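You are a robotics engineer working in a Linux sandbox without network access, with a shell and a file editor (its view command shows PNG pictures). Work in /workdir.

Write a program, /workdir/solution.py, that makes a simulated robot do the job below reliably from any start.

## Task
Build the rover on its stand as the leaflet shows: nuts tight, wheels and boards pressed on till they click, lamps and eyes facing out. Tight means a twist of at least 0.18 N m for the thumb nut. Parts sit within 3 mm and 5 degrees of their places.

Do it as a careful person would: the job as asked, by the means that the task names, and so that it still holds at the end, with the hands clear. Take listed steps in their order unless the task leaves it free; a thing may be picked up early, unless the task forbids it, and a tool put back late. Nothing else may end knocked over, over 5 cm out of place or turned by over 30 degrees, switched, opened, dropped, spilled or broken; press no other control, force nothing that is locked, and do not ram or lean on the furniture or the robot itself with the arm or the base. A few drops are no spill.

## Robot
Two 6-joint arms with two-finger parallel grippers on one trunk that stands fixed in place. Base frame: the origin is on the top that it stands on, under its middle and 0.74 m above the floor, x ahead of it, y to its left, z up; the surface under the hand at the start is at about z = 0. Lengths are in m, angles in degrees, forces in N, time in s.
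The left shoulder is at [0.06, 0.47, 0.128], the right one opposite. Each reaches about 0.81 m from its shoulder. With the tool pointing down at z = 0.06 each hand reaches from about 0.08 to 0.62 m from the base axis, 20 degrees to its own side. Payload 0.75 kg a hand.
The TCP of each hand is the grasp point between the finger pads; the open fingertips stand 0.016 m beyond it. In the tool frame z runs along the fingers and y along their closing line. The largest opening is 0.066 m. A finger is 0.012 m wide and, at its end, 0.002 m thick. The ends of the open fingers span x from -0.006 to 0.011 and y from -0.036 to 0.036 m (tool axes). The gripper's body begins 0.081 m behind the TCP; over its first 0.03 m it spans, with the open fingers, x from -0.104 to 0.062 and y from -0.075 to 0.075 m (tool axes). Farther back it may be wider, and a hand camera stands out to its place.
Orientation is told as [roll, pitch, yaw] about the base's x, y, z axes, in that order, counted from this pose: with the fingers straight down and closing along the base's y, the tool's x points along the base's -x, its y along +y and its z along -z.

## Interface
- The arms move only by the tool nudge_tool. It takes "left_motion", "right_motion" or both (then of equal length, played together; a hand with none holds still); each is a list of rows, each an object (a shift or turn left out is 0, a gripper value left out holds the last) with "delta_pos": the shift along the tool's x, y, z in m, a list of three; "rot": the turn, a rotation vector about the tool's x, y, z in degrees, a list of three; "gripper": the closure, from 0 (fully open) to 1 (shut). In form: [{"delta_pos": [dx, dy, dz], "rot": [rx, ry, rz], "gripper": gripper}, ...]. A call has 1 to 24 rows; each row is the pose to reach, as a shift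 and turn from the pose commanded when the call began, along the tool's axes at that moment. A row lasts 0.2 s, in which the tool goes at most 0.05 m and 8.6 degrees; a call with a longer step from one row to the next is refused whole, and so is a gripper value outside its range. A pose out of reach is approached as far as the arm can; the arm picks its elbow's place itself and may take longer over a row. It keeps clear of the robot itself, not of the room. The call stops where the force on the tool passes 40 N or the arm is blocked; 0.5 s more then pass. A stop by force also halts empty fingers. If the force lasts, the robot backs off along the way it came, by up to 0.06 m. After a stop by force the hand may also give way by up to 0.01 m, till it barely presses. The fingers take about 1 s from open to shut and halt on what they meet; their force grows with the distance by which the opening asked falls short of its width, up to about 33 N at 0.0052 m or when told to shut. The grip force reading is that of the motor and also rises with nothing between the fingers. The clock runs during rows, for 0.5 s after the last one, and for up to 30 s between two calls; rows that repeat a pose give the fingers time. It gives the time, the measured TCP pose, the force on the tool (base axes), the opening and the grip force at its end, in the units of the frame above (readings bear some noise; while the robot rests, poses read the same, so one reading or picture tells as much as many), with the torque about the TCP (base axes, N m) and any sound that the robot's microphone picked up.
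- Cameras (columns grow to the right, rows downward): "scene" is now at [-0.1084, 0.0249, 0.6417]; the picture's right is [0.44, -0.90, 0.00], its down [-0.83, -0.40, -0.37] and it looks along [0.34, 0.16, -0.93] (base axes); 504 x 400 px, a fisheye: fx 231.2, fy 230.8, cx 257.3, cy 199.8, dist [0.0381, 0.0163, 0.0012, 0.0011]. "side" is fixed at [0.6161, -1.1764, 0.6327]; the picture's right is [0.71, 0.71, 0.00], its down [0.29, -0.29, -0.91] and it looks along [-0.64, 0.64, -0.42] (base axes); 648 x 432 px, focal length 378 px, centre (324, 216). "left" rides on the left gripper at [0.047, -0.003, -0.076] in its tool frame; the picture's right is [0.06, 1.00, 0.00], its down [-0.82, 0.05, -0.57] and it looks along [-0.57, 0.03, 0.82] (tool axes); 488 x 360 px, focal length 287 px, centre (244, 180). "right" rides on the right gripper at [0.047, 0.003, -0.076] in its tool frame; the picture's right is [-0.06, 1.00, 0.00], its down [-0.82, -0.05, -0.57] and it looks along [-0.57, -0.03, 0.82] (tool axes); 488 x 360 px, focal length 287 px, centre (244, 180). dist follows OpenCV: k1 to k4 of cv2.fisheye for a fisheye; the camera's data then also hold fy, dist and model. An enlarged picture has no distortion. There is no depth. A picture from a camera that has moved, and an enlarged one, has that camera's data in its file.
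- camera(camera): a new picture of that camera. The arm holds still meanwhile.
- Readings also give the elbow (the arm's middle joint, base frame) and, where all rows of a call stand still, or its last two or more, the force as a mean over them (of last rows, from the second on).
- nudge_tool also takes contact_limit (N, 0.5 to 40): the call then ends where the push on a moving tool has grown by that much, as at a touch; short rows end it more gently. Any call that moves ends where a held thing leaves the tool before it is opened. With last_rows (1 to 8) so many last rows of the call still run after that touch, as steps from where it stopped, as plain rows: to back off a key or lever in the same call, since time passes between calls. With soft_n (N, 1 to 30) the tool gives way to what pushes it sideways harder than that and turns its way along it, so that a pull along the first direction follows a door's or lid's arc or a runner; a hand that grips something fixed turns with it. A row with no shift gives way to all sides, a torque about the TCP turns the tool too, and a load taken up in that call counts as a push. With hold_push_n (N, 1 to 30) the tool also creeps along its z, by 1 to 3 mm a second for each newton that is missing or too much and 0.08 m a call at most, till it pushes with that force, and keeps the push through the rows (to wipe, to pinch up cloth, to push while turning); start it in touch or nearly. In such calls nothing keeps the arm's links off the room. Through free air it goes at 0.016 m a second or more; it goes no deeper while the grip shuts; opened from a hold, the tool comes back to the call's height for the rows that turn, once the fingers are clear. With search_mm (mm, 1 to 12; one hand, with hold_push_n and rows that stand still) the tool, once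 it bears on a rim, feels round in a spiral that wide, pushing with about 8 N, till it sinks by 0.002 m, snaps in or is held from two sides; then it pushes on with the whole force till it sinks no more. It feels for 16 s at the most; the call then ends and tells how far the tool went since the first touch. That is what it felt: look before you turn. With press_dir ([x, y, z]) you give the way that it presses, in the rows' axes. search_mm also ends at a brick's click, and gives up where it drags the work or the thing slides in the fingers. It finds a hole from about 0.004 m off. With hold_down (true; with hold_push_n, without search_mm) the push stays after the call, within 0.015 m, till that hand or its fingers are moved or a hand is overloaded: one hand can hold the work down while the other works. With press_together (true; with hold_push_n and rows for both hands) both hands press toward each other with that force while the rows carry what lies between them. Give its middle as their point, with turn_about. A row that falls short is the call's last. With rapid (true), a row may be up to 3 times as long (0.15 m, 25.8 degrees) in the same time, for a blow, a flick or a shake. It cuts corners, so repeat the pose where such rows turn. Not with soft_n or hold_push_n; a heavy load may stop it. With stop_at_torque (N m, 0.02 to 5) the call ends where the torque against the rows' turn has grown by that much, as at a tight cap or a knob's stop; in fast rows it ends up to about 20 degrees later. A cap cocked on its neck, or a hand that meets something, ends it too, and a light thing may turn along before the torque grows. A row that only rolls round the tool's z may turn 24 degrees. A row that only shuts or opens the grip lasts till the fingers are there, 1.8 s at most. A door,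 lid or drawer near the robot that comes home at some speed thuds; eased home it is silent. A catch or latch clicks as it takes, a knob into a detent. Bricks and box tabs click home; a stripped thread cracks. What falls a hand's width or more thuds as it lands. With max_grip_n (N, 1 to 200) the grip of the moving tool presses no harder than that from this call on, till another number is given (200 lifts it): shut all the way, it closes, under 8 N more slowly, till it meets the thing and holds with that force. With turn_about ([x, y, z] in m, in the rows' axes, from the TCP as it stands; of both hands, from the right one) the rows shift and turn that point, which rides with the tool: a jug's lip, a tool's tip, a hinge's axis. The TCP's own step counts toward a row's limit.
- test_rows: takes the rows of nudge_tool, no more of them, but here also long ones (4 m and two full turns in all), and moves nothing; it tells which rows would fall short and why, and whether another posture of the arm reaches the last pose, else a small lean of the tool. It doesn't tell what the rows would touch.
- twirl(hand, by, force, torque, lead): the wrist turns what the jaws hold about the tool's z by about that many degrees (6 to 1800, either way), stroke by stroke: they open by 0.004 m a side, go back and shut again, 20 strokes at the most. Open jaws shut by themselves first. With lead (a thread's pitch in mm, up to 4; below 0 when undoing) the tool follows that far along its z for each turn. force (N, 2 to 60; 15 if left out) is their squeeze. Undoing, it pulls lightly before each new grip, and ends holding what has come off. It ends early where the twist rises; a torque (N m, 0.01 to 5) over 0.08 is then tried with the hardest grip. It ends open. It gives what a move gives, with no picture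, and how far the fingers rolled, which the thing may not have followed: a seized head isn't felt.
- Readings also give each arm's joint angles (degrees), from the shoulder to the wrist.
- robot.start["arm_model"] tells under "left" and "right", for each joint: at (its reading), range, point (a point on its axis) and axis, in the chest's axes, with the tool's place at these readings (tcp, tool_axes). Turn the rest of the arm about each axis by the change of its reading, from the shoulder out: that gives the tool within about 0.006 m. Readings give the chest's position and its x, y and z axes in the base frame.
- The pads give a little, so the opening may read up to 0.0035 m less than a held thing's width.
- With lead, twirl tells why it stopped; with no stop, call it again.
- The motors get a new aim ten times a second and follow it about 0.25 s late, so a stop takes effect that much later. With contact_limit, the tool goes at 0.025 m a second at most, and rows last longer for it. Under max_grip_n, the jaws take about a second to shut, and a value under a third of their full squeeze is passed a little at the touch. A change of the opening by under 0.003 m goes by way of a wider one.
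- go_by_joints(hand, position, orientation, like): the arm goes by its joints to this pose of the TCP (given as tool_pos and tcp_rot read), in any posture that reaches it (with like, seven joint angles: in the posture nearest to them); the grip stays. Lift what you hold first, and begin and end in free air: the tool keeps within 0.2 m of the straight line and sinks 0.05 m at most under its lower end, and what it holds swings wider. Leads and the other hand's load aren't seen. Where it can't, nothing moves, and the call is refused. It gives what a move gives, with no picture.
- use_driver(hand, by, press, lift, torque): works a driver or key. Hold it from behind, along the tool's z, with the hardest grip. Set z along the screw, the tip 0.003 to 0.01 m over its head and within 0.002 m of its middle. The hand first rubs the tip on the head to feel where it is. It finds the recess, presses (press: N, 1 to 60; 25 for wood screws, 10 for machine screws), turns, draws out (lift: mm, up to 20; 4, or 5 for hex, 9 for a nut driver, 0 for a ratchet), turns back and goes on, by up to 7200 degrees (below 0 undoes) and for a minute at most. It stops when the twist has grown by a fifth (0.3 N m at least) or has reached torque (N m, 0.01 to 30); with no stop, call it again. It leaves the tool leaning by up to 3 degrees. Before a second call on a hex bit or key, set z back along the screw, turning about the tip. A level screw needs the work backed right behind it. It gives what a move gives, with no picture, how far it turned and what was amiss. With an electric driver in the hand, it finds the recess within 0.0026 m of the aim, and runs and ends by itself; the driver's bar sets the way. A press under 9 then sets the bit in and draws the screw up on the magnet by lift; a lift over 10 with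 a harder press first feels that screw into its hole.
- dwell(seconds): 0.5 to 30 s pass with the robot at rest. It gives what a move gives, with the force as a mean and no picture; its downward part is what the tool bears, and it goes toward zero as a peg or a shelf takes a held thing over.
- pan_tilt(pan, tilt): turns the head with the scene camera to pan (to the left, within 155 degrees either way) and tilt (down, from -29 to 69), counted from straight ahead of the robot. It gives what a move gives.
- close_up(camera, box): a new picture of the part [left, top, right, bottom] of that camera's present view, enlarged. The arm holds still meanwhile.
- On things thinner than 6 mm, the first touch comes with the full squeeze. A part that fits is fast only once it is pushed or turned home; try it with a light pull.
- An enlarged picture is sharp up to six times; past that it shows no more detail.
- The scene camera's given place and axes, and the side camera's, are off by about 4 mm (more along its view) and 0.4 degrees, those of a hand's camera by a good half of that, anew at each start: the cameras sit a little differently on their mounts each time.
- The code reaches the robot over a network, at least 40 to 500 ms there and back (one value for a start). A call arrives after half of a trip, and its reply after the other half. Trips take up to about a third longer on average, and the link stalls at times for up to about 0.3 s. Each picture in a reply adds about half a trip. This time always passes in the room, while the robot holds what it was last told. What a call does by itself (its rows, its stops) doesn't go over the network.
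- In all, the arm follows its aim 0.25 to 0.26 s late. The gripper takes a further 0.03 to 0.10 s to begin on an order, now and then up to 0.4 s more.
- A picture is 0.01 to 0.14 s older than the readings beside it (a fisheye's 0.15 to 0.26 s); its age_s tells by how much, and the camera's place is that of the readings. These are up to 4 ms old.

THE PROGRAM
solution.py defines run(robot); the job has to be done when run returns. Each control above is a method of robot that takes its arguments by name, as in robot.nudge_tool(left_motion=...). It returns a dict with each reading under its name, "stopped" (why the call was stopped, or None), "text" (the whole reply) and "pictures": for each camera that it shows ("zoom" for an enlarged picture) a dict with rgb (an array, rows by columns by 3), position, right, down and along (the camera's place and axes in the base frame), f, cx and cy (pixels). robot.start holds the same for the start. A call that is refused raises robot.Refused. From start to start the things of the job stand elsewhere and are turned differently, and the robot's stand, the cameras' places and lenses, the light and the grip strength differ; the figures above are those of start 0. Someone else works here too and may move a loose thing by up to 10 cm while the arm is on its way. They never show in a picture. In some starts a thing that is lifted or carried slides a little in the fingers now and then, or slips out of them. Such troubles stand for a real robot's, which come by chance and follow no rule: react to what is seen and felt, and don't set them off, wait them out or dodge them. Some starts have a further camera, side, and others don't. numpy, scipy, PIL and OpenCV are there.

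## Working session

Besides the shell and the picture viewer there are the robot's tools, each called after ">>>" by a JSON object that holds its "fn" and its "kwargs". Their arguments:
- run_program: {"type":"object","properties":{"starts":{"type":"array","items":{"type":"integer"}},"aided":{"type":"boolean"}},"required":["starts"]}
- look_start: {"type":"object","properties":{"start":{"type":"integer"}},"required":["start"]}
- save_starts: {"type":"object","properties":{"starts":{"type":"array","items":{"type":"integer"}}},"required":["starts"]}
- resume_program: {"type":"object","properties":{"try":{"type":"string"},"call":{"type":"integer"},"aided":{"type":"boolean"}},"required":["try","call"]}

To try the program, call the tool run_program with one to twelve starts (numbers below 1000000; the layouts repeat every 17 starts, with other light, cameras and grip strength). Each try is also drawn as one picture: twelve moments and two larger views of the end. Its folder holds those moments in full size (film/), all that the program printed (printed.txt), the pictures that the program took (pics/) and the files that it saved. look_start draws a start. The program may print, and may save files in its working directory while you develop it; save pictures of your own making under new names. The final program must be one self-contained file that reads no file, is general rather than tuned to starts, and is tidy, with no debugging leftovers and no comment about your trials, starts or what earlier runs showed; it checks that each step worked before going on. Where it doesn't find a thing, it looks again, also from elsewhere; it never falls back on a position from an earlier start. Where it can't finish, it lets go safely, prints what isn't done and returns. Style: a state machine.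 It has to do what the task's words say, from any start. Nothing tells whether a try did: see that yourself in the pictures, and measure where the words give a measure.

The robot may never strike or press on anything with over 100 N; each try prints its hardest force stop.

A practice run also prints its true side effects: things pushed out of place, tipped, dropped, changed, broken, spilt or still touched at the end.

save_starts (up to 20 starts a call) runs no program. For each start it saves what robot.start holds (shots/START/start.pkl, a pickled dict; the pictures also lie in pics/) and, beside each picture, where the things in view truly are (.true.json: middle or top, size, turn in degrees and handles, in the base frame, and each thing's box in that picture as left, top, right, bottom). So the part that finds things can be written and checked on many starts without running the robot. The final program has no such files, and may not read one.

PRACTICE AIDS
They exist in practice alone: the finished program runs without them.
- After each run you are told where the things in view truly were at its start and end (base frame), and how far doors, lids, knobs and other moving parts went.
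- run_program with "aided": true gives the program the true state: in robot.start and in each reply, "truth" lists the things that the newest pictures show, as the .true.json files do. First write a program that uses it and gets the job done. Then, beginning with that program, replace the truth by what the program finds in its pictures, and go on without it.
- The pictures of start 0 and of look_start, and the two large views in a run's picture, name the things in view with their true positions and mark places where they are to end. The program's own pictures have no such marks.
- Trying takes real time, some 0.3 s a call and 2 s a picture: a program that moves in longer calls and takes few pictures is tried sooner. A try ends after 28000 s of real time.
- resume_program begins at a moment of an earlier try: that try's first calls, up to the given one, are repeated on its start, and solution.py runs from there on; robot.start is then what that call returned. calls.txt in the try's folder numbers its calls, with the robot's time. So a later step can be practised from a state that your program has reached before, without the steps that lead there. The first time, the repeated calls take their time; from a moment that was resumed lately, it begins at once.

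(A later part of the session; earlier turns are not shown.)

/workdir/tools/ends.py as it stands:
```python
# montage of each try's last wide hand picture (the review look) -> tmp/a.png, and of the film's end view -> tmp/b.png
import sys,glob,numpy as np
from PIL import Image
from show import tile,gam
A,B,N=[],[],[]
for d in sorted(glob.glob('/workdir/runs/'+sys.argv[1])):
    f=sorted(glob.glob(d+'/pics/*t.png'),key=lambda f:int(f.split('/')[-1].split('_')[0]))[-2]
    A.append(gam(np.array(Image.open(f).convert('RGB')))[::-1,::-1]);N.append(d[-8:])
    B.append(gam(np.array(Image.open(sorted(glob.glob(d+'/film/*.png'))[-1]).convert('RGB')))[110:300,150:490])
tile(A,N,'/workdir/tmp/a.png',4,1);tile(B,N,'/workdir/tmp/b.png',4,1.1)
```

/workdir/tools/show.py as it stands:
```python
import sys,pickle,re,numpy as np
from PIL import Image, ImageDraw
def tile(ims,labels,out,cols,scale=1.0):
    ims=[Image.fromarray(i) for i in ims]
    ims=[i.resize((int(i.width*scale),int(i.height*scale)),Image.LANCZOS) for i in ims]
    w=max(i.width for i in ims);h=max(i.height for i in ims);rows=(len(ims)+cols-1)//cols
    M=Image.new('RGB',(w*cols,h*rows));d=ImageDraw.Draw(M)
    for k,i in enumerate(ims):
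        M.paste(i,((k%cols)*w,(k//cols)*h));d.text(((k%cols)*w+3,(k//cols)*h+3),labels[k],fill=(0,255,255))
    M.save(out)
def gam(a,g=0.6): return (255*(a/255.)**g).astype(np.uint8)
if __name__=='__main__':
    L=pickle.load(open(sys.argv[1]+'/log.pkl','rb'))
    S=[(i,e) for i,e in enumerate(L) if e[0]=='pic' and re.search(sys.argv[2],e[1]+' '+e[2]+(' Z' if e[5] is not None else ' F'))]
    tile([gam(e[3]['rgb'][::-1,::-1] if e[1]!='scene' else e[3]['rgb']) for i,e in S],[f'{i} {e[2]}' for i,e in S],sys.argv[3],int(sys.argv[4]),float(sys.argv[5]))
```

View /workdir/runs/039_start123/film.png

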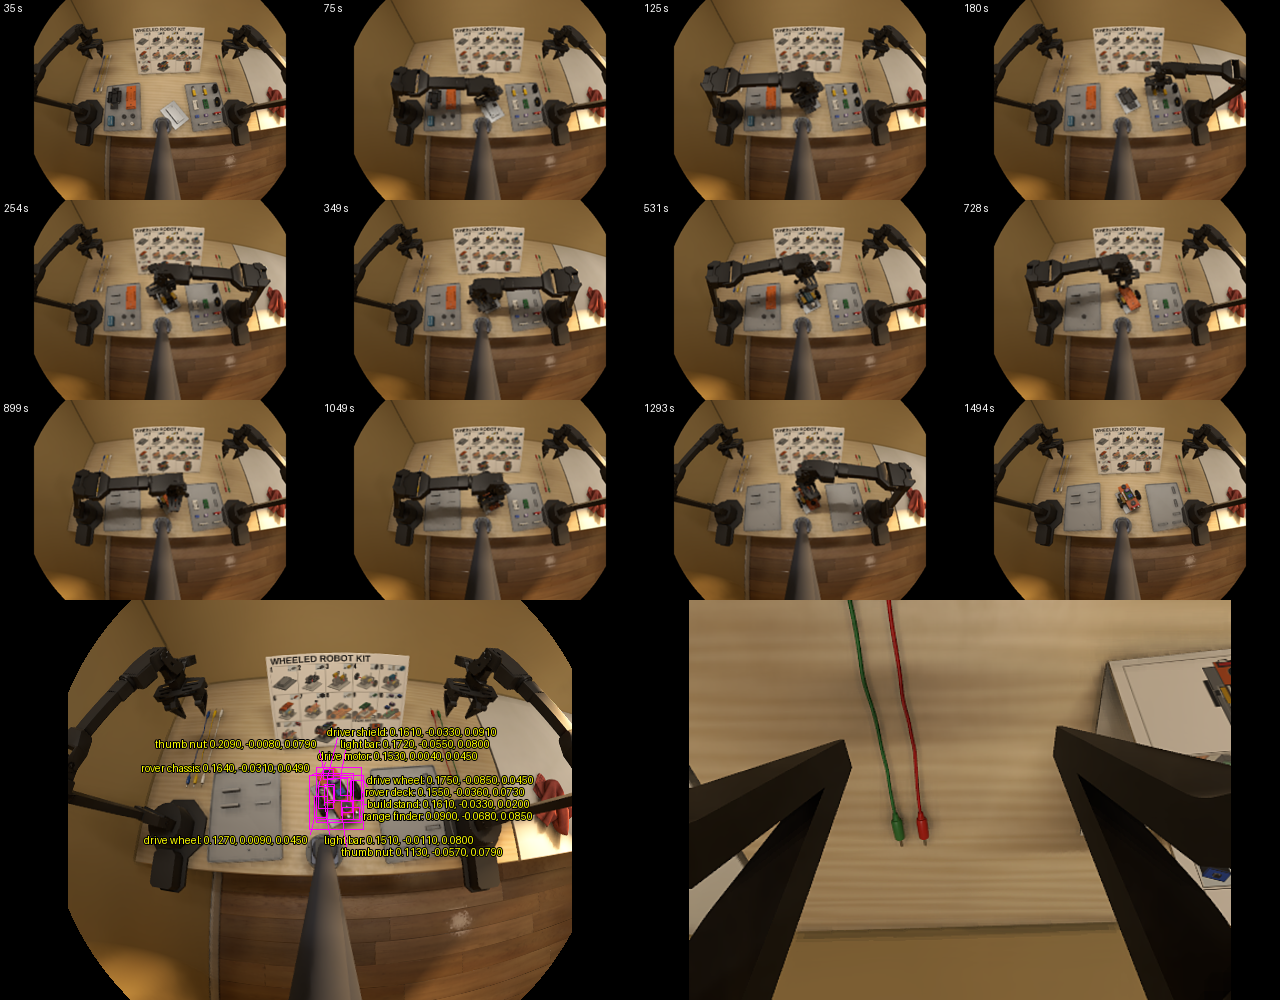

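>>> {"fn": "run_program", "kwargs": {"starts": [124,125,126,127,128,129,130,131,132,133,134,135]}}

```text
start 124: the program ran to its end; ended at 1286 s after 1222 calls; force stops 0; side effects: none; picture: runs/040_start124/film.png
truly, at the start (base frame, m): build stand middle [0.199, 0.023, 0.02], turned -101.0 degrees; rover chassis middle [0.168, 0.283, 0.04], turned -91.0 degrees; battery pack middle [0.025, 0.304, 0.019], turned -91.0 degrees; rover deck middle [0.164, 0.18, 0.019], turned -91.0 degrees; range finder middle [0.078, -0.324, 0.018], turned -89.0 degrees; drive motor middle [0.235, -0.268, 0.015], turned 1.0 degrees; deck spacer middle [-0.001, 0.226, 0.021], turned -91.0 degrees; light bar middle [0.028, -0.225, 0.013], turned -179.0 degrees; drive motor middle [0.234, -0.206, 0.015], turned 1.0 degrees; deck spacer middle [-0.002, 0.174, 0.021], turned -91.0 degrees; light bar middle [0.03, -0.315, 0.013], turned -179.0 degrees; drive wheel middle [0.146, -0.339, 0.034], turned 1.0 degrees; drive wheel middle [0.236, -0.338, 0.034], turned 1.0 degrees; thumb nut middle [0.047, 0.225, 0.011], turned -91.0 degrees; thumb nut middle [0.046, 0.173, 0.011], turned -91.0 degrees; computer module middle [0.145, -0.198, 0.012], turned -89.0 degrees
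truly, at the end (base frame, m): build stand middle [0.199, 0.023, 0.02], turned -101.0 degrees; rover chassis middle [0.202, 0.022, 0.049], turned -101.0 degrees; battery pack middle [0.199, 0.022, 0.049], turned -100.0 degrees; rover deck middle [0.192, 0.024, 0.073], turned -101.0 degrees; range finder middle [0.121, 0.038, 0.085], turned -101.0 degrees; drive motor middle [0.215, 0.056, 0.045], turned -11.0 degrees; deck spacer middle [0.146, 0.033, 0.051], turned -101.0 degrees; light bar middle [0.203, 0.046, 0.08], turned 79.0 degrees; drive motor middle [0.201, -0.015, 0.045], turned -11.0 degrees; deck spacer middle [0.251, 0.012, 0.051], turned -101.0 degrees; light bar middle [0.193, -0.002, 0.08], turned -101.0 degrees; drive wheel middle [0.197, 0.077, 0.045], turned -11.0 degrees; drive wheel middle [0.177, -0.028, 0.045], turned -11.0 degrees; thumb nut middle [0.146, 0.033, 0.079], turned -136.0 degrees; thumb nut middle [0.252, 0.012, 0.079], turned -132.0 degrees; computer module middle [0.198, 0.022, 0.08], turned -101.0 degrees
Setback (approach, right motor): it is not where it was
Heard at the right wheel: snap.
Heard at the left wheel: snap.
The rear nut is tight at 0.31 N m.
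The front nut is tight at 0.38 N m.
Heard at the computer: snap.
Heard at the green board: snap.
Heard at the purple board: snap.
Heard at the blue board: snap.
The rover is built.

start 125: the program ran to its end; ended at 1358 s after 1116 calls; force stops 0; side effects: none; picture: runs/040_start125/film.png
truly, at the start (base frame, m): build stand middle [0.159, 0.02, 0.02], turned -71.0 degrees; rover chassis middle [0.193, 0.276, 0.04], turned -88.0 degrees; battery pack middle [0.049, 0.287, 0.019], turned -88.0 degrees; rover deck middle [0.195, 0.173, 0.019], turned -88.0 degrees; range finder middle [0.057, -0.309, 0.018], turned -99.0 degrees; drive motor middle [0.222, -0.283, 0.015], turned -9.0 degrees; deck spacer middle [0.028, 0.209, 0.021], turned -88.0 degrees; light bar middle [0.026, -0.202, 0.013], turned 171.0 degrees; drive motor middle [0.232, -0.222, 0.015], turned -9.0 degrees; deck spacer middle [0.03, 0.157, 0.021], turned -88.0 degrees; light bar middle [0.011, -0.291, 0.013], turned 171.0 degrees; drive wheel middle [0.121, -0.336, 0.034], turned -9.0 degrees; drive wheel middle [0.21, -0.351, 0.034], turned -9.0 degrees; thumb nut middle [0.076, 0.21, 0.011], turned -88.0 degrees; thumb nut middle [0.078, 0.159, 0.011], turned -88.0 degrees; computer module middle [0.146, -0.198, 0.012], turned -99.0 degrees
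truly, at the end (base frame, m): build stand middle [0.158, 0.019, 0.02], turned -70.0 degrees; rover chassis middle [0.161, 0.02, 0.049], turned -71.0 degrees; battery pack middle [0.159, 0.019, 0.049], turned -71.0 degrees; rover deck middle [0.152, 0.016, 0.073], turned -71.0 degrees; range finder middle [0.083, -0.007, 0.085], turned -71.0 degrees; drive motor middle [0.155, 0.056, 0.045], turned 19.0 degrees; deck spacer middle [0.107, 0.001, 0.051], turned -71.0 degrees; light bar middle [0.15, 0.042, 0.08], turned 109.0 degrees; drive motor middle [0.179, -0.013, 0.045], turned 19.0 degrees; deck spacer middle [0.209, 0.036, 0.051], turned -71.0 degrees; light bar middle [0.166, -0.005, 0.08], turned -71.0 degrees; drive wheel middle [0.13, 0.065, 0.045], turned 19.0 degrees; drive wheel middle [0.165, -0.035, 0.045], turned 19.0 degrees; thumb nut middle [0.107, 0.001, 0.079], turned -104.0 degrees; thumb nut middle [0.209, 0.036, 0.079], turned -99.0 degrees; computer module middle [0.158, 0.019, 0.08], turned -71.0 degrees
Heard at the right wheel: snap.
Heard at the left wheel: snap.
The rear nut is tight at 0.31 N m.
The front nut is tight at 0.33 N m.
Heard at the computer: snap.
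Heard at the green board: snap, pop.
Heard at the computer: snap.
Heard at the purple board: snap.
Heard at the blue board: snap.
The rover is built.

start 126: the program ran to its end; ended at 1599 s after 1375 calls; force stops 0; side effects: none; picture: runs/040_start126/film.png
truly, at the start (base frame, m): build stand middle [0.188, -0.049, 0.02], turned -98.0 degrees; rover chassis middle [0.173, 0.282, 0.04], turned -92.0 degrees; battery pack middle [0.03, 0.304, 0.019], turned -92.0 degrees; rover deck middle [0.168, 0.179, 0.019], turned -92.0 degrees; range finder middle [0.087, -0.326, 0.018], turned -89.0 degrees; drive motor middle [0.244, -0.27, 0.015], turned 1.0 degrees; deck spacer middle [0.004, 0.227, 0.021], turned -92.0 degrees; light bar middle [0.037, -0.228, 0.013], turned -179.0 degrees; drive motor middle [0.243, -0.208, 0.015], turned 1.0 degrees; deck spacer middle [0.002, 0.175, 0.021], turned -92.0 degrees; light bar middle [0.04, -0.318, 0.013], turned -179.0 degrees; drive wheel middle [0.156, -0.341, 0.034], turned 1.0 degrees; drive wheel middle [0.246, -0.34, 0.034], turned 1.0 degrees; thumb nut middle [0.052, 0.225, 0.011], turned -92.0 degrees; thumb nut middle [0.05, 0.173, 0.011], turned -92.0 degrees; computer module middle [0.155, -0.201, 0.012], turned -89.0 degrees
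truly, at the end (base frame, m): build stand middle [0.188, -0.049, 0.02], turned -99.0 degrees; rover chassis middle [0.191, -0.05, 0.049], turned -98.0 degrees; battery pack middle [0.188, -0.05, 0.049], turned 82.0 degrees; rover deck middle [0.182, -0.048, 0.073], turned -99.0 degrees; range finder middle [0.11, -0.038, 0.085], turned -98.0 degrees; drive motor middle [0.203, -0.015, 0.045], turned -8.0 degrees; light bar middle [0.192, -0.025, 0.08], turned 81.0 degrees; drive motor middle [0.192, -0.087, 0.045], turned -8.0 degrees; light bar middle [0.185, -0.073, 0.08], turned -99.0 degrees; drive wheel middle [0.184, 0.005, 0.045], turned -8.0 degrees; drive wheel middle [0.169, -0.1, 0.045], turned -8.0 degrees; thumb nut middle [0.135, -0.042, 0.079], turned -170.0 degrees; thumb nut middle [0.242, -0.057, 0.079], turned -130.0 degrees; computer module middle [0.188, -0.049, 0.08], turned -99.0 degrees; driver shield middle [0.188, -0.049, 0.091], turned -99.0 degrees; tilt module middle [0.17, -0.046, 0.099], turned -98.0 degrees
Heard at the right wheel: snap.
Heard at the left wheel: snap.
The rear nut is tight at 0.31 N m.
The front nut is tight at 0.30 N m.
Heard at the computer: snap.
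Heard at the green board: snap, pop.
Heard at the computer: snap.
Heard at the purple board: snap.
Heard at the blue board: snap.
Setback (insert, right light bar): it does not go in
Heard at the right light bar: pop.
Heard at the computer: snap.
The rover is built.

start 127: the program ran to its end; ended at 1112 s after 1159 calls; force stops 0; side effects: none; picture: runs/040_start127/film.png
truly, at the start (base frame, m): build stand middle [0.196, 0.0, 0.02], turned -75.0 degrees; rover chassis middle [0.195, 0.277, 0.04], turned -95.0 degrees; battery pack middle [0.054, 0.307, 0.019], turned -95.0 degrees; rover deck middle [0.184, 0.174, 0.019], turned -95.0 degrees; range finder middle [0.079, -0.333, 0.018], turned -93.0 degrees; drive motor middle [0.24, -0.288, 0.015], turned -3.0 degrees; deck spacer middle [0.023, 0.232, 0.021], turned -95.0 degrees; light bar middle [0.036, -0.23, 0.013], turned 177.0 degrees; drive motor middle [0.243, -0.226, 0.015], turned -3.0 degrees; deck spacer middle [0.018, 0.18, 0.021], turned -95.0 degrees; light bar middle [0.032, -0.32, 0.013], turned 177.0 degrees; drive wheel middle [0.146, -0.353, 0.034], turned -3.0 degrees; drive wheel middle [0.236, -0.358, 0.034], turned -3.0 degrees; thumb nut middle [0.071, 0.227, 0.011], turned -95.0 degrees; thumb nut middle [0.066, 0.175, 0.011], turned -95.0 degrees; computer module middle [0.155, -0.212, 0.012], turned -93.0 degrees
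truly, at the end (base frame, m): build stand middle [0.196, 0.0, 0.02], turned -75.0 degrees; rover chassis middle [0.199, 0.001, 0.049], turned -76.0 degrees; battery pack middle [0.196, 0.001, 0.049], turned -76.0 degrees; rover deck middle [0.19, -0.002, 0.073], turned -76.0 degrees; range finder middle [0.119, -0.019, 0.085], turned -75.0 degrees; drive motor middle [0.196, 0.038, 0.045], turned 14.0 degrees; light bar middle [0.191, 0.024, 0.08], turned 104.0 degrees; drive motor middle [0.214, -0.032, 0.045], turned 15.0 degrees; light bar middle [0.202, -0.024, 0.08], turned -76.0 degrees; drive wheel middle [0.172, 0.049, 0.045], turned 14.0 degrees; drive wheel middle [0.198, -0.054, 0.045], turned 15.0 degrees; thumb nut middle [0.144, -0.013, 0.079], turned -107.0 degrees; thumb nut middle [0.249, 0.014, 0.079], turned -103.0 degrees; computer module middle [0.196, 0.0, 0.08], turned -76.0 degrees; driver shield middle [0.196, 0.0, 0.091], turned -76.0 degrees; tilt module middle [0.179, -0.004, 0.099], turned -76.0 degrees
Heard at the right wheel: snap.
Heard at the left wheel: snap.
The rear nut is tight at 0.30 N m.
The front nut is tight at 0.29 N m.
Heard at the computer: snap.
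Heard at the green board: snap.
Heard at the purple board: snap, pop.
Heard at the computer: snap.
Heard at the blue board: snap.
The rover is built.

start 128: the program ran to its end; ended at 1340 s after 1274 calls; force stops 0; side effects: none; picture: runs/040_start128/film.png
truly, at the start (base frame, m): build stand middle [0.198, 0.017, 0.02], turned -102.0 degrees; rover chassis middle [0.179, 0.304, 0.04], turned -86.0 degrees; battery pack middle [0.036, 0.312, 0.019], turned -86.0 degrees; rover deck middle [0.184, 0.201, 0.019], turned -86.0 degrees; range finder middle [0.064, -0.326, 0.018], turned -94.0 degrees; drive motor middle [0.225, -0.284, 0.015], turned -4.0 degrees; deck spacer middle [0.017, 0.232, 0.021], turned -86.0 degrees; light bar middle [0.023, -0.223, 0.013], turned 176.0 degrees; drive motor middle [0.229, -0.222, 0.015], turned -4.0 degrees; deck spacer middle [0.02, 0.18, 0.021], turned -86.0 degrees; light bar middle [0.017, -0.312, 0.013], turned 176.0 degrees; drive wheel middle [0.13, -0.347, 0.034], turned -4.0 degrees; drive wheel middle [0.22, -0.353, 0.034], turned -4.0 degrees; thumb nut middle [0.064, 0.235, 0.011], turned -86.0 degrees; thumb nut middle [0.068, 0.183, 0.011], turned -86.0 degrees; computer module middle [0.142, -0.207, 0.012], turned -94.0 degrees
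truly, at the end (base frame, m): build stand middle [0.196, 0.014, 0.02], turned -101.0 degrees; rover chassis middle [0.199, 0.013, 0.049], turned -101.0 degrees; battery pack middle [0.196, 0.013, 0.049], turned 79.0 degrees; rover deck middle [0.189, 0.015, 0.073], turned -101.0 degrees; range finder middle [0.118, 0.029, 0.085], turned -101.0 degrees; drive motor middle [0.212, 0.048, 0.045], turned -11.0 degrees; light bar middle [0.201, 0.038, 0.08], turned 79.0 degrees; drive motor middle [0.198, -0.024, 0.045], turned -10.0 degrees; light bar middle [0.191, -0.011, 0.08], turned -101.0 degrees; drive wheel middle [0.195, 0.068, 0.045], turned -11.0 degrees; drive wheel middle [0.174, -0.037, 0.045], turned -10.0 degrees; thumb nut middle [0.143, 0.024, 0.079], turned -173.0 degrees; thumb nut middle [0.249, 0.003, 0.079], turned -132.0 degrees; computer module middle [0.196, 0.013, 0.08], turned -101.0 degrees; driver shield middle [0.196, 0.013, 0.091], turned -101.0 degrees; tilt module middle [0.178, 0.017, 0.099], turned -101.0 degrees
Heard at the right wheel: snap.
Heard at the left wheel: snap.
Setback (bring, battery): stopped in row 8 (left hand): the held thing left the tool; the commanded pose is now the measured one
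The rear nut is tight at 0.29 N m.
Setback (approach, front nut): it is not where it was
The front nut is tight at 0.30 N m.
Heard at the computer: snap.
Heard at the green board: snap.
Heard at the purple board: snap.
Heard at the blue board: snap.
The rover is built.

start 129: the program ran to its end; ended at 1308 s after 1253 calls; force stops 0; side effects: none; picture: runs/040_start129/film.png
truly, at the start (base frame, m): build stand middle [0.168, -0.039, 0.02], turned -70.0 degrees; rover chassis middle [0.191, 0.297, 0.04], turned -90.0 degrees; battery pack middle [0.048, 0.314, 0.019], turned -90.0 degrees; rover deck middle [0.189, 0.194, 0.019], turned -90.0 degrees; range finder middle [0.089, -0.326, 0.018], turned -90.0 degrees; drive motor middle [0.247, -0.273, 0.015], turned 0.0 degrees; deck spacer middle [0.024, 0.236, 0.021], turned -90.0 degrees; light bar middle [0.041, -0.226, 0.013], turned -180.0 degrees; drive motor middle [0.247, -0.211, 0.015], turned 0.0 degrees; deck spacer middle [0.024, 0.184, 0.021], turned -90.0 degrees; light bar middle [0.041, -0.316, 0.013], turned -180.0 degrees; drive wheel middle [0.156, -0.342, 0.034], turned 0.0 degrees; drive wheel middle [0.246, -0.342, 0.034], turned 0.0 degrees; thumb nut middle [0.072, 0.236, 0.011], turned -90.0 degrees; thumb nut middle [0.072, 0.184, 0.011], turned -90.0 degrees; computer module middle [0.159, -0.201, 0.012], turned -90.0 degrees
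truly, at the end (base frame, m): build stand middle [0.168, -0.039, 0.02], turned -69.0 degrees; rover chassis middle [0.171, -0.038, 0.049], turned -69.0 degrees; battery pack middle [0.168, -0.039, 0.049], turned -69.0 degrees; rover deck middle [0.162, -0.041, 0.073], turned -69.0 degrees; range finder middle [0.094, -0.067, 0.085], turned -69.0 degrees; drive motor middle [0.163, -0.002, 0.045], turned 21.0 degrees; light bar middle [0.159, -0.015, 0.08], turned 111.0 degrees; drive motor middle [0.189, -0.07, 0.045], turned 21.0 degrees; light bar middle [0.176, -0.061, 0.08], turned -69.0 degrees; drive wheel middle [0.138, 0.006, 0.045], turned 21.0 degrees; drive wheel middle [0.176, -0.093, 0.045], turned 21.0 degrees; thumb nut middle [0.117, -0.058, 0.079], turned -97.0 degrees; thumb nut middle [0.218, -0.02, 0.079], turned -98.0 degrees; computer module middle [0.168, -0.039, 0.08], turned -69.0 degrees; driver shield middle [0.168, -0.039, 0.091], turned -69.0 degrees; tilt module middle [0.151, -0.045, 0.099], turned -69.0 degrees
Heard at the right wheel: snap.
Heard at the left wheel: snap.
The rear nut is tight at 0.31 N m.
The front nut is tight at 0.31 N m.
Heard at the computer: snap.
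Heard at the green board: snap.
Heard at the purple board: snap.
Heard at the blue board: snap.
Setback (inspect, range finder): it sits askew
The rover is built.

start 130: the program ran to its end; ended at 1224 s after 1168 calls; force stops 0; side effects: none; picture: runs/040_start130/film.png
truly, at the start (base frame, m): build stand middle [0.161, -0.036, 0.02], turned -72.0 degrees; rover chassis middle [0.191, 0.3, 0.04], turned -87.0 degrees; battery pack middle [0.047, 0.308, 0.019], turned -87.0 degrees; rover deck middle [0.196, 0.197, 0.019], turned -87.0 degrees; range finder middle [0.056, -0.325, 0.018], turned -95.0 degrees; drive motor middle [0.218, -0.288, 0.015], turned -5.0 degrees; deck spacer middle [0.028, 0.229, 0.021], turned -87.0 degrees; light bar middle [0.017, -0.221, 0.013], turned 175.0 degrees; drive motor middle [0.224, -0.226, 0.015], turned -5.0 degrees; deck spacer middle [0.031, 0.177, 0.021], turned -87.0 degrees; light bar middle [0.009, -0.311, 0.013], turned 175.0 degrees; drive wheel middle [0.122, -0.348, 0.034], turned -5.0 degrees; drive wheel middle [0.211, -0.357, 0.034], turned -5.0 degrees; thumb nut middle [0.076, 0.232, 0.011], turned -87.0 degrees; thumb nut middle [0.079, 0.18, 0.011], turned -87.0 degrees; computer module middle [0.137, -0.208, 0.012], turned -95.0 degrees
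truly, at the end (base frame, m): build stand middle [0.161, -0.036, 0.02], turned -72.0 degrees; rover chassis middle [0.164, -0.034, 0.049], turned -72.0 degrees; battery pack middle [0.162, -0.035, 0.049], turned -72.0 degrees; rover deck middle [0.155, -0.037, 0.073], turned -73.0 degrees; range finder middle [0.085, -0.059, 0.085], turned -72.0 degrees; drive motor middle [0.159, 0.002, 0.045], turned 17.0 degrees; deck spacer middle [0.11, -0.051, 0.051], turned -72.0 degrees; light bar middle [0.154, -0.011, 0.08], turned 107.0 degrees; drive motor middle [0.181, -0.067, 0.045], turned 18.0 degrees; deck spacer middle [0.213, -0.019, 0.051], turned -72.0 degrees; light bar middle [0.169, -0.058, 0.08], turned -73.0 degrees; drive wheel middle [0.134, 0.012, 0.045], turned 17.0 degrees; drive wheel middle [0.166, -0.09, 0.045], turned 18.0 degrees; thumb nut middle [0.11, -0.052, 0.079], turned -107.0 degrees; thumb nut middle [0.213, -0.019, 0.079], turned -101.0 degrees; computer module middle [0.161, -0.035, 0.08], turned -73.0 degrees
Heard at the right wheel: snap.
Heard at the left wheel: snap.
The rear nut is tight at 0.30 N m.
The front nut is tight at 0.34 N m.
Heard at the computer: snap.
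Heard at the green board: snap, pop.
Heard at the computer: snap.
Heard at the purple board: snap.
Heard at the blue board: snap.
The rover is built.

start 131: the program ran to its end; ended at 1548 s after 1336 calls; force stops 0; side effects: none; picture: runs/040_start131/film.png
truly, at the start (base frame, m): build stand middle [0.18, 0.004, 0.02], turned -97.0 degrees; rover chassis middle [0.19, 0.305, 0.04], turned -85.0 degrees; battery pack middle [0.046, 0.308, 0.019], turned -85.0 degrees; rover deck middle [0.199, 0.202, 0.019], turned -85.0 degrees; range finder middle [0.082, -0.329, 0.018], turned -93.0 degrees; drive motor middle [0.244, -0.286, 0.015], turned -3.0 degrees; deck spacer middle [0.03, 0.228, 0.021], turned -85.0 degrees; light bar middle [0.041, -0.226, 0.013], turned 177.0 degrees; drive motor middle [0.247, -0.224, 0.015], turned -3.0 degrees; deck spacer middle [0.035, 0.176, 0.021], turned -85.0 degrees; light bar middle [0.036, -0.316, 0.013], turned 177.0 degrees; drive wheel middle [0.149, -0.349, 0.034], turned -3.0 degrees; drive wheel middle [0.239, -0.355, 0.034], turned -3.0 degrees; thumb nut middle [0.078, 0.233, 0.011], turned -85.0 degrees; thumb nut middle [0.083, 0.181, 0.011], turned -85.0 degrees; computer module middle [0.16, -0.209, 0.012], turned -93.0 degrees
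truly, at the end (base frame, m): build stand middle [0.179, -0.051, 0.02], turned -100.0 degrees; rover chassis middle [0.182, -0.052, 0.049], turned -101.0 degrees; battery pack middle [0.179, -0.051, 0.049], turned 79.0 degrees; rover deck middle [0.173, -0.049, 0.073], turned -101.0 degrees; range finder middle [0.101, -0.036, 0.085], turned -100.0 degrees; drive motor middle [0.195, -0.017, 0.045], turned -11.0 degrees; light bar middle [0.184, -0.027, 0.08], turned 79.0 degrees; drive motor middle [0.182, -0.088, 0.045], turned -10.0 degrees; deck spacer middle [0.232, -0.06, 0.051], turned -100.0 degrees; light bar middle [0.175, -0.075, 0.08], turned -101.0 degrees; drive wheel middle [0.177, 0.003, 0.045], turned -10.0 degrees; drive wheel middle [0.158, -0.101, 0.045], turned -10.0 degrees; thumb nut middle [0.126, -0.041, 0.079], turned -131.0 degrees; thumb nut middle [0.232, -0.061, 0.079], turned -152.0 degrees; computer module middle [0.179, -0.05, 0.08], turned -101.0 degrees; driver shield middle [0.179, -0.05, 0.091], turned -101.0 degrees
Setback (acquaint, chassis): the hand does not see what it should
Heard at the left wheel: snap.
The rear nut is tight at 0.29 N m.
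The front nut is tight at 0.30 N m.
Heard at the computer: snap.
Heard at the green board: snap.
Heard at the purple board: snap.
Heard at the blue board: snap.
The rover is built.

start 132: the program ran to its end; ended at 1305 s after 1214 calls; force stops 0; side effects: none; picture: runs/040_start132/film.png
truly, at the start (base frame, m): build stand middle [0.177, 0.008, 0.02], turned -83.0 degrees; rover chassis middle [0.163, 0.283, 0.04], turned -86.0 degrees; battery pack middle [0.019, 0.289, 0.019], turned -86.0 degrees; rover deck middle [0.169, 0.18, 0.019], turned -86.0 degrees; range finder middle [0.055, -0.325, 0.018], turned -94.0 degrees; drive motor middle [0.217, -0.285, 0.015], turned -4.0 degrees; deck spacer middle [0.0, 0.21, 0.021], turned -86.0 degrees; light bar middle [0.016, -0.222, 0.013], turned 176.0 degrees; drive motor middle [0.222, -0.223, 0.015], turned -4.0 degrees; deck spacer middle [0.004, 0.158, 0.021], turned -86.0 degrees; light bar middle [0.009, -0.311, 0.013], turned 176.0 degrees; drive wheel middle [0.122, -0.347, 0.034], turned -4.0 degrees; drive wheel middle [0.211, -0.355, 0.034], turned -4.0 degrees; thumb nut middle [0.048, 0.213, 0.011], turned -86.0 degrees; thumb nut middle [0.052, 0.161, 0.011], turned -86.0 degrees; computer module middle [0.135, -0.207, 0.012], turned -94.0 degrees
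truly, at the end (base frame, m): build stand middle [0.177, 0.008, 0.02], turned -83.0 degrees; rover chassis middle [0.179, 0.008, 0.049], turned -83.0 degrees; battery pack middle [0.176, 0.007, 0.049], turned -83.0 degrees; rover deck middle [0.169, 0.007, 0.073], turned -83.0 degrees; range finder middle [0.097, -0.001, 0.085], turned -83.0 degrees; drive motor middle [0.181, 0.045, 0.045], turned 7.0 degrees; deck spacer middle [0.123, 0.001, 0.051], turned -83.0 degrees; light bar middle [0.173, 0.033, 0.08], turned 97.0 degrees; drive motor middle [0.19, -0.028, 0.045], turned 7.0 degrees; deck spacer middle [0.229, 0.014, 0.051], turned -83.0 degrees; light bar middle [0.179, -0.016, 0.08], turned -83.0 degrees; drive wheel middle [0.158, 0.059, 0.045], turned 7.0 degrees; drive wheel middle [0.171, -0.047, 0.045], turned 7.0 degrees; thumb nut middle [0.123, 0.001, 0.079], turned -116.0 degrees; thumb nut middle [0.23, 0.014, 0.079], turned -114.0 degrees; computer module middle [0.176, 0.008, 0.08], turned -83.0 degrees
Heard at the right wheel: snap.
Heard at the left wheel: snap.
The rear nut is tight at 0.30 N m.
The front nut is tight at 0.32 N m.
Heard at the computer: snap.
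Heard at the green board: snap.
Heard at the purple board: snap, pop, pop, snap.
Heard at the green board: snap.
Heard at the blue board: snap.
The rover is built.

start 133: the program ran to its end; ended at 1444 s after 1269 calls; force stops 0; side effects: none; picture: runs/040_start133/film.png
truly, at the start (base frame, m): build stand middle [0.194, -0.044, 0.02], turned -89.0 degrees; rover chassis middle [0.183, 0.27, 0.04], turned -95.0 degrees; battery pack middle [0.042, 0.3, 0.019], turned -95.0 degrees; rover deck middle [0.172, 0.168, 0.019], turned -95.0 degrees; range finder middle [0.068, -0.32, 0.018], turned -85.0 degrees; drive motor middle [0.221, -0.253, 0.015], turned 5.0 degrees; deck spacer middle [0.011, 0.225, 0.021], turned -95.0 degrees; light bar middle [0.012, -0.225, 0.013], turned -175.0 degrees; drive motor middle [0.215, -0.191, 0.015], turned 5.0 degrees; deck spacer middle [0.006, 0.173, 0.021], turned -95.0 degrees; light bar middle [0.02, -0.314, 0.013], turned -175.0 degrees; drive wheel middle [0.137, -0.33, 0.034], turned 5.0 degrees; drive wheel middle [0.227, -0.322, 0.034], turned 5.0 degrees; thumb nut middle [0.059, 0.22, 0.011], turned -95.0 degrees; thumb nut middle [0.054, 0.168, 0.011], turned -95.0 degrees; computer module middle [0.127, -0.19, 0.012], turned -85.0 degrees
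truly, at the end (base frame, m): build stand middle [0.194, -0.043, 0.02], turned -89.0 degrees; rover chassis middle [0.197, -0.043, 0.049], turned -89.0 degrees; battery pack middle [0.194, -0.044, 0.049], turned -89.0 degrees; rover deck middle [0.187, -0.043, 0.073], turned -89.0 degrees; range finder middle [0.114, -0.044, 0.085], turned -89.0 degrees; drive motor middle [0.202, -0.007, 0.045], turned 1.0 degrees; light bar middle [0.194, -0.019, 0.08], turned 91.0 degrees; drive motor middle [0.203, -0.08, 0.045], turned 1.0 degrees; light bar middle [0.195, -0.067, 0.08], turned -89.0 degrees; drive wheel middle [0.181, 0.01, 0.045], turned 1.0 degrees; drive wheel middle [0.183, -0.097, 0.045], turned 1.0 degrees; thumb nut middle [0.14, -0.044, 0.079], turned -121.0 degrees; thumb nut middle [0.248, -0.042, 0.079], turned -121.0 degrees; computer module middle [0.194, -0.043, 0.08], turned -89.0 degrees; driver shield middle [0.194, -0.043, 0.091], turned -89.0 degrees; tilt module middle [0.176, -0.043, 0.099], turned -89.0 degrees
Heard at the right wheel: snap.
Heard at the left wheel: snap.
The rear nut is tight at 0.34 N m.
The front nut is tight at 0.33 N m.
Heard at the computer: snap.
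Heard at the green board: snap, pop.
Heard at the computer: snap.
Heard at the purple board: snap.
Heard at the blue board: snap.
The rover is built.

start 134: the program ran to its end; ended at 126 s after 144 calls; force stops 0; side effects: none; picture: runs/040_start134/film.png
truly, at the start (base frame, m): build stand middle [0.175, -0.045, 0.02], turned -86.0 degrees; rover chassis middle [0.176, 0.29, 0.04], turned -82.0 degrees; battery pack middle [0.032, 0.287, 0.019], turned -82.0 degrees; rover deck middle [0.189, 0.188, 0.019], turned -82.0 degrees; range finder middle [0.07, -0.308, 0.018], turned -92.0 degrees; drive motor middle [0.23, -0.26, 0.015], turned -2.0 degrees; deck spacer middle [0.019, 0.206, 0.021], turned -82.0 degrees; light bar middle [0.025, -0.207, 0.013], turned 178.0 degrees; drive motor middle [0.231, -0.198, 0.015], turned -2.0 degrees; deck spacer middle [0.026, 0.155, 0.021], turned -82.0 degrees; light bar middle [0.022, -0.297, 0.013], turned 178.0 degrees; drive wheel middle [0.137, -0.327, 0.034], turned -2.0 degrees; drive wheel middle [0.227, -0.33, 0.034], turned -2.0 degrees; thumb nut middle [0.067, 0.213, 0.011], turned -82.0 degrees; thumb nut middle [0.074, 0.161, 0.011], turned -82.0 degrees; computer module middle [0.144, -0.186, 0.012], turned -92.0 degrees
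truly, at the end (base frame, m): build stand middle [0.175, -0.045, 0.02], turned -86.0 degrees; rover chassis middle [0.176, 0.29, 0.04], turned -82.0 degrees; battery pack middle [0.032, 0.287, 0.019], turned -82.0 degrees; rover deck middle [0.189, 0.188, 0.019], turned -82.0 degrees; range finder middle [0.07, -0.308, 0.018], turned -92.0 degrees; drive motor middle [0.23, -0.26, 0.015], turned -2.0 degrees; deck spacer middle [0.019, 0.206, 0.021], turned -82.0 degrees; light bar middle [0.025, -0.207, 0.013], turned 178.0 degrees; drive motor middle [0.231, -0.198, 0.015], turned -2.0 degrees; deck spacer middle [0.026, 0.155, 0.021], turned -82.0 degrees; light bar middle [0.022, -0.297, 0.013], turned 178.0 degrees; drive wheel middle [0.137, -0.327, 0.034], turned -2.0 degrees; drive wheel middle [0.227, -0.33, 0.034], turned -2.0 degrees; thumb nut middle [0.067, 0.213, 0.011], turned -82.0 degrees; thumb nut middle [0.074, 0.161, 0.011], turned -82.0 degrees; computer module middle [0.144, -0.186, 0.012], turned -92.0 degrees
Setback (survey, chassis): the fingers are not seen
Setback (survey, chassis): the fingers are not seen
Setback (survey, chassis): the fingers are not seen
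Setback (survey, chassis): the fingers are not seen
Setback (survey, chassis): the fingers are not seen
Setback (survey, chassis): the fingers are not seen
Setback (survey, chassis): the fingers are not seen
Setback (survey, chassis): the fingers are not seen
Setback (survey, chassis): the fingers are not seen
Setback (survey, chassis): the fingers are not seen
Setback (survey, chassis): the fingers are not seen
Setback (survey, chassis): the fingers are not seen
Setback (survey, chassis): the fingers are not seen
Setback (survey, chassis): the fingers are not seen
Setback (survey, chassis): the fingers are not seen
Setback (survey, chassis): the fingers are not seen
Not done: chassis, right motor, left motor, right wheel, left wheel, rear spacer, front spacer, battery, deck, rear nut, front nut, computer, green board, purple board, blue board, left light bar, right light bar, range finder

start 135: the program ran to its end; ended at 1290 s after 1327 calls; force stops 0; side effects: none; picture: runs/040_start135/film.png
truly, at the start (base frame, m): build stand middle [0.144, -0.021, 0.02], turned -101.0 degrees; rover chassis middle [0.177, 0.288, 0.04], turned -80.0 degrees; battery pack middle [0.033, 0.28, 0.019], turned -80.0 degrees; rover deck middle [0.193, 0.186, 0.019], turned -80.0 degrees; range finder middle [0.061, -0.316, 0.018], turned -97.0 degrees; drive motor middle [0.225, -0.284, 0.015], turned -7.0 degrees; deck spacer middle [0.023, 0.199, 0.021], turned -80.0 degrees; light bar middle [0.026, -0.211, 0.013], turned 173.0 degrees; drive motor middle [0.232, -0.222, 0.015], turned -7.0 degrees; deck spacer middle [0.032, 0.148, 0.021], turned -80.0 degrees; light bar middle [0.015, -0.301, 0.013], turned 173.0 degrees; drive wheel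 middle [0.126, -0.341, 0.034], turned -7.0 degrees; drive wheel middle [0.216, -0.353, 0.034], turned -7.0 degrees; thumb nut middle [0.07, 0.207, 0.011], turned -80.0 degrees; thumb nut middle [0.079, 0.156, 0.011], turned -80.0 degrees; computer module middle [0.146, -0.202, 0.012], turned -97.0 degrees
truly, at the end (base frame, m): build stand middle [0.144, -0.021, 0.02], turned -101.0 degrees; rover chassis middle [0.147, -0.022, 0.049], turned -101.0 degrees; battery pack middle [0.144, -0.021, 0.049], turned 78.0 degrees; rover deck middle [0.137, -0.02, 0.073], turned -102.0 degrees; range finder middle [0.065, -0.006, 0.085], turned -102.0 degrees; drive motor middle [0.161, 0.012, 0.045], turned -12.0 degrees; light bar middle [0.149, 0.003, 0.08], turned 78.0 degrees; drive motor middle [0.146, -0.059, 0.045], turned -11.0 degrees; light bar middle [0.139, -0.045, 0.08], turned -101.0 degrees; drive wheel middle [0.143, 0.033, 0.045], turned -12.0 degrees; drive wheel middle [0.122, -0.071, 0.045], turned -11.0 degrees; thumb nut middle [0.091, -0.011, 0.079], turned 169.0 degrees; thumb nut middle [0.197, -0.032, 0.079], turned 47.0 degrees; computer module middle [0.144, -0.021, 0.08], turned -101.0 degrees; driver shield middle [0.144, -0.021, 0.091], turned -102.0 degrees; tilt module middle [0.126, -0.018, 0.099], turned -102.0 degrees
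Heard at the right wheel: snap.
Heard at the left wheel: snap.
The rear nut is tight at 0.32 N m.
The front nut is tight at 0.33 N m.
Heard at the computer: snap.
Heard at the green board: snap.
Heard at the purple board: snap.
Heard at the blue board: snap.
The rover is built.
```

```bash
cd /workdir; cd tools; python3 ends.py '040_start*'; ls ../runs/040_start134/pics | head -24
```

```text
000_left.json
000_left.png
000_right.json
000_right.png
000_scene.json
000_scene.png
000_side.json
000_side.png
004_left.json
004_left.png
005_zoom.json
005_zoom.png
009_right.json
009_right.png
010_zoom.json
010_zoom.png
015_left.json
015_left.png
016_zoom.json
016_zoom.png
020_right.json
020_right.png
021_zoom.json
021_zoom.png
```

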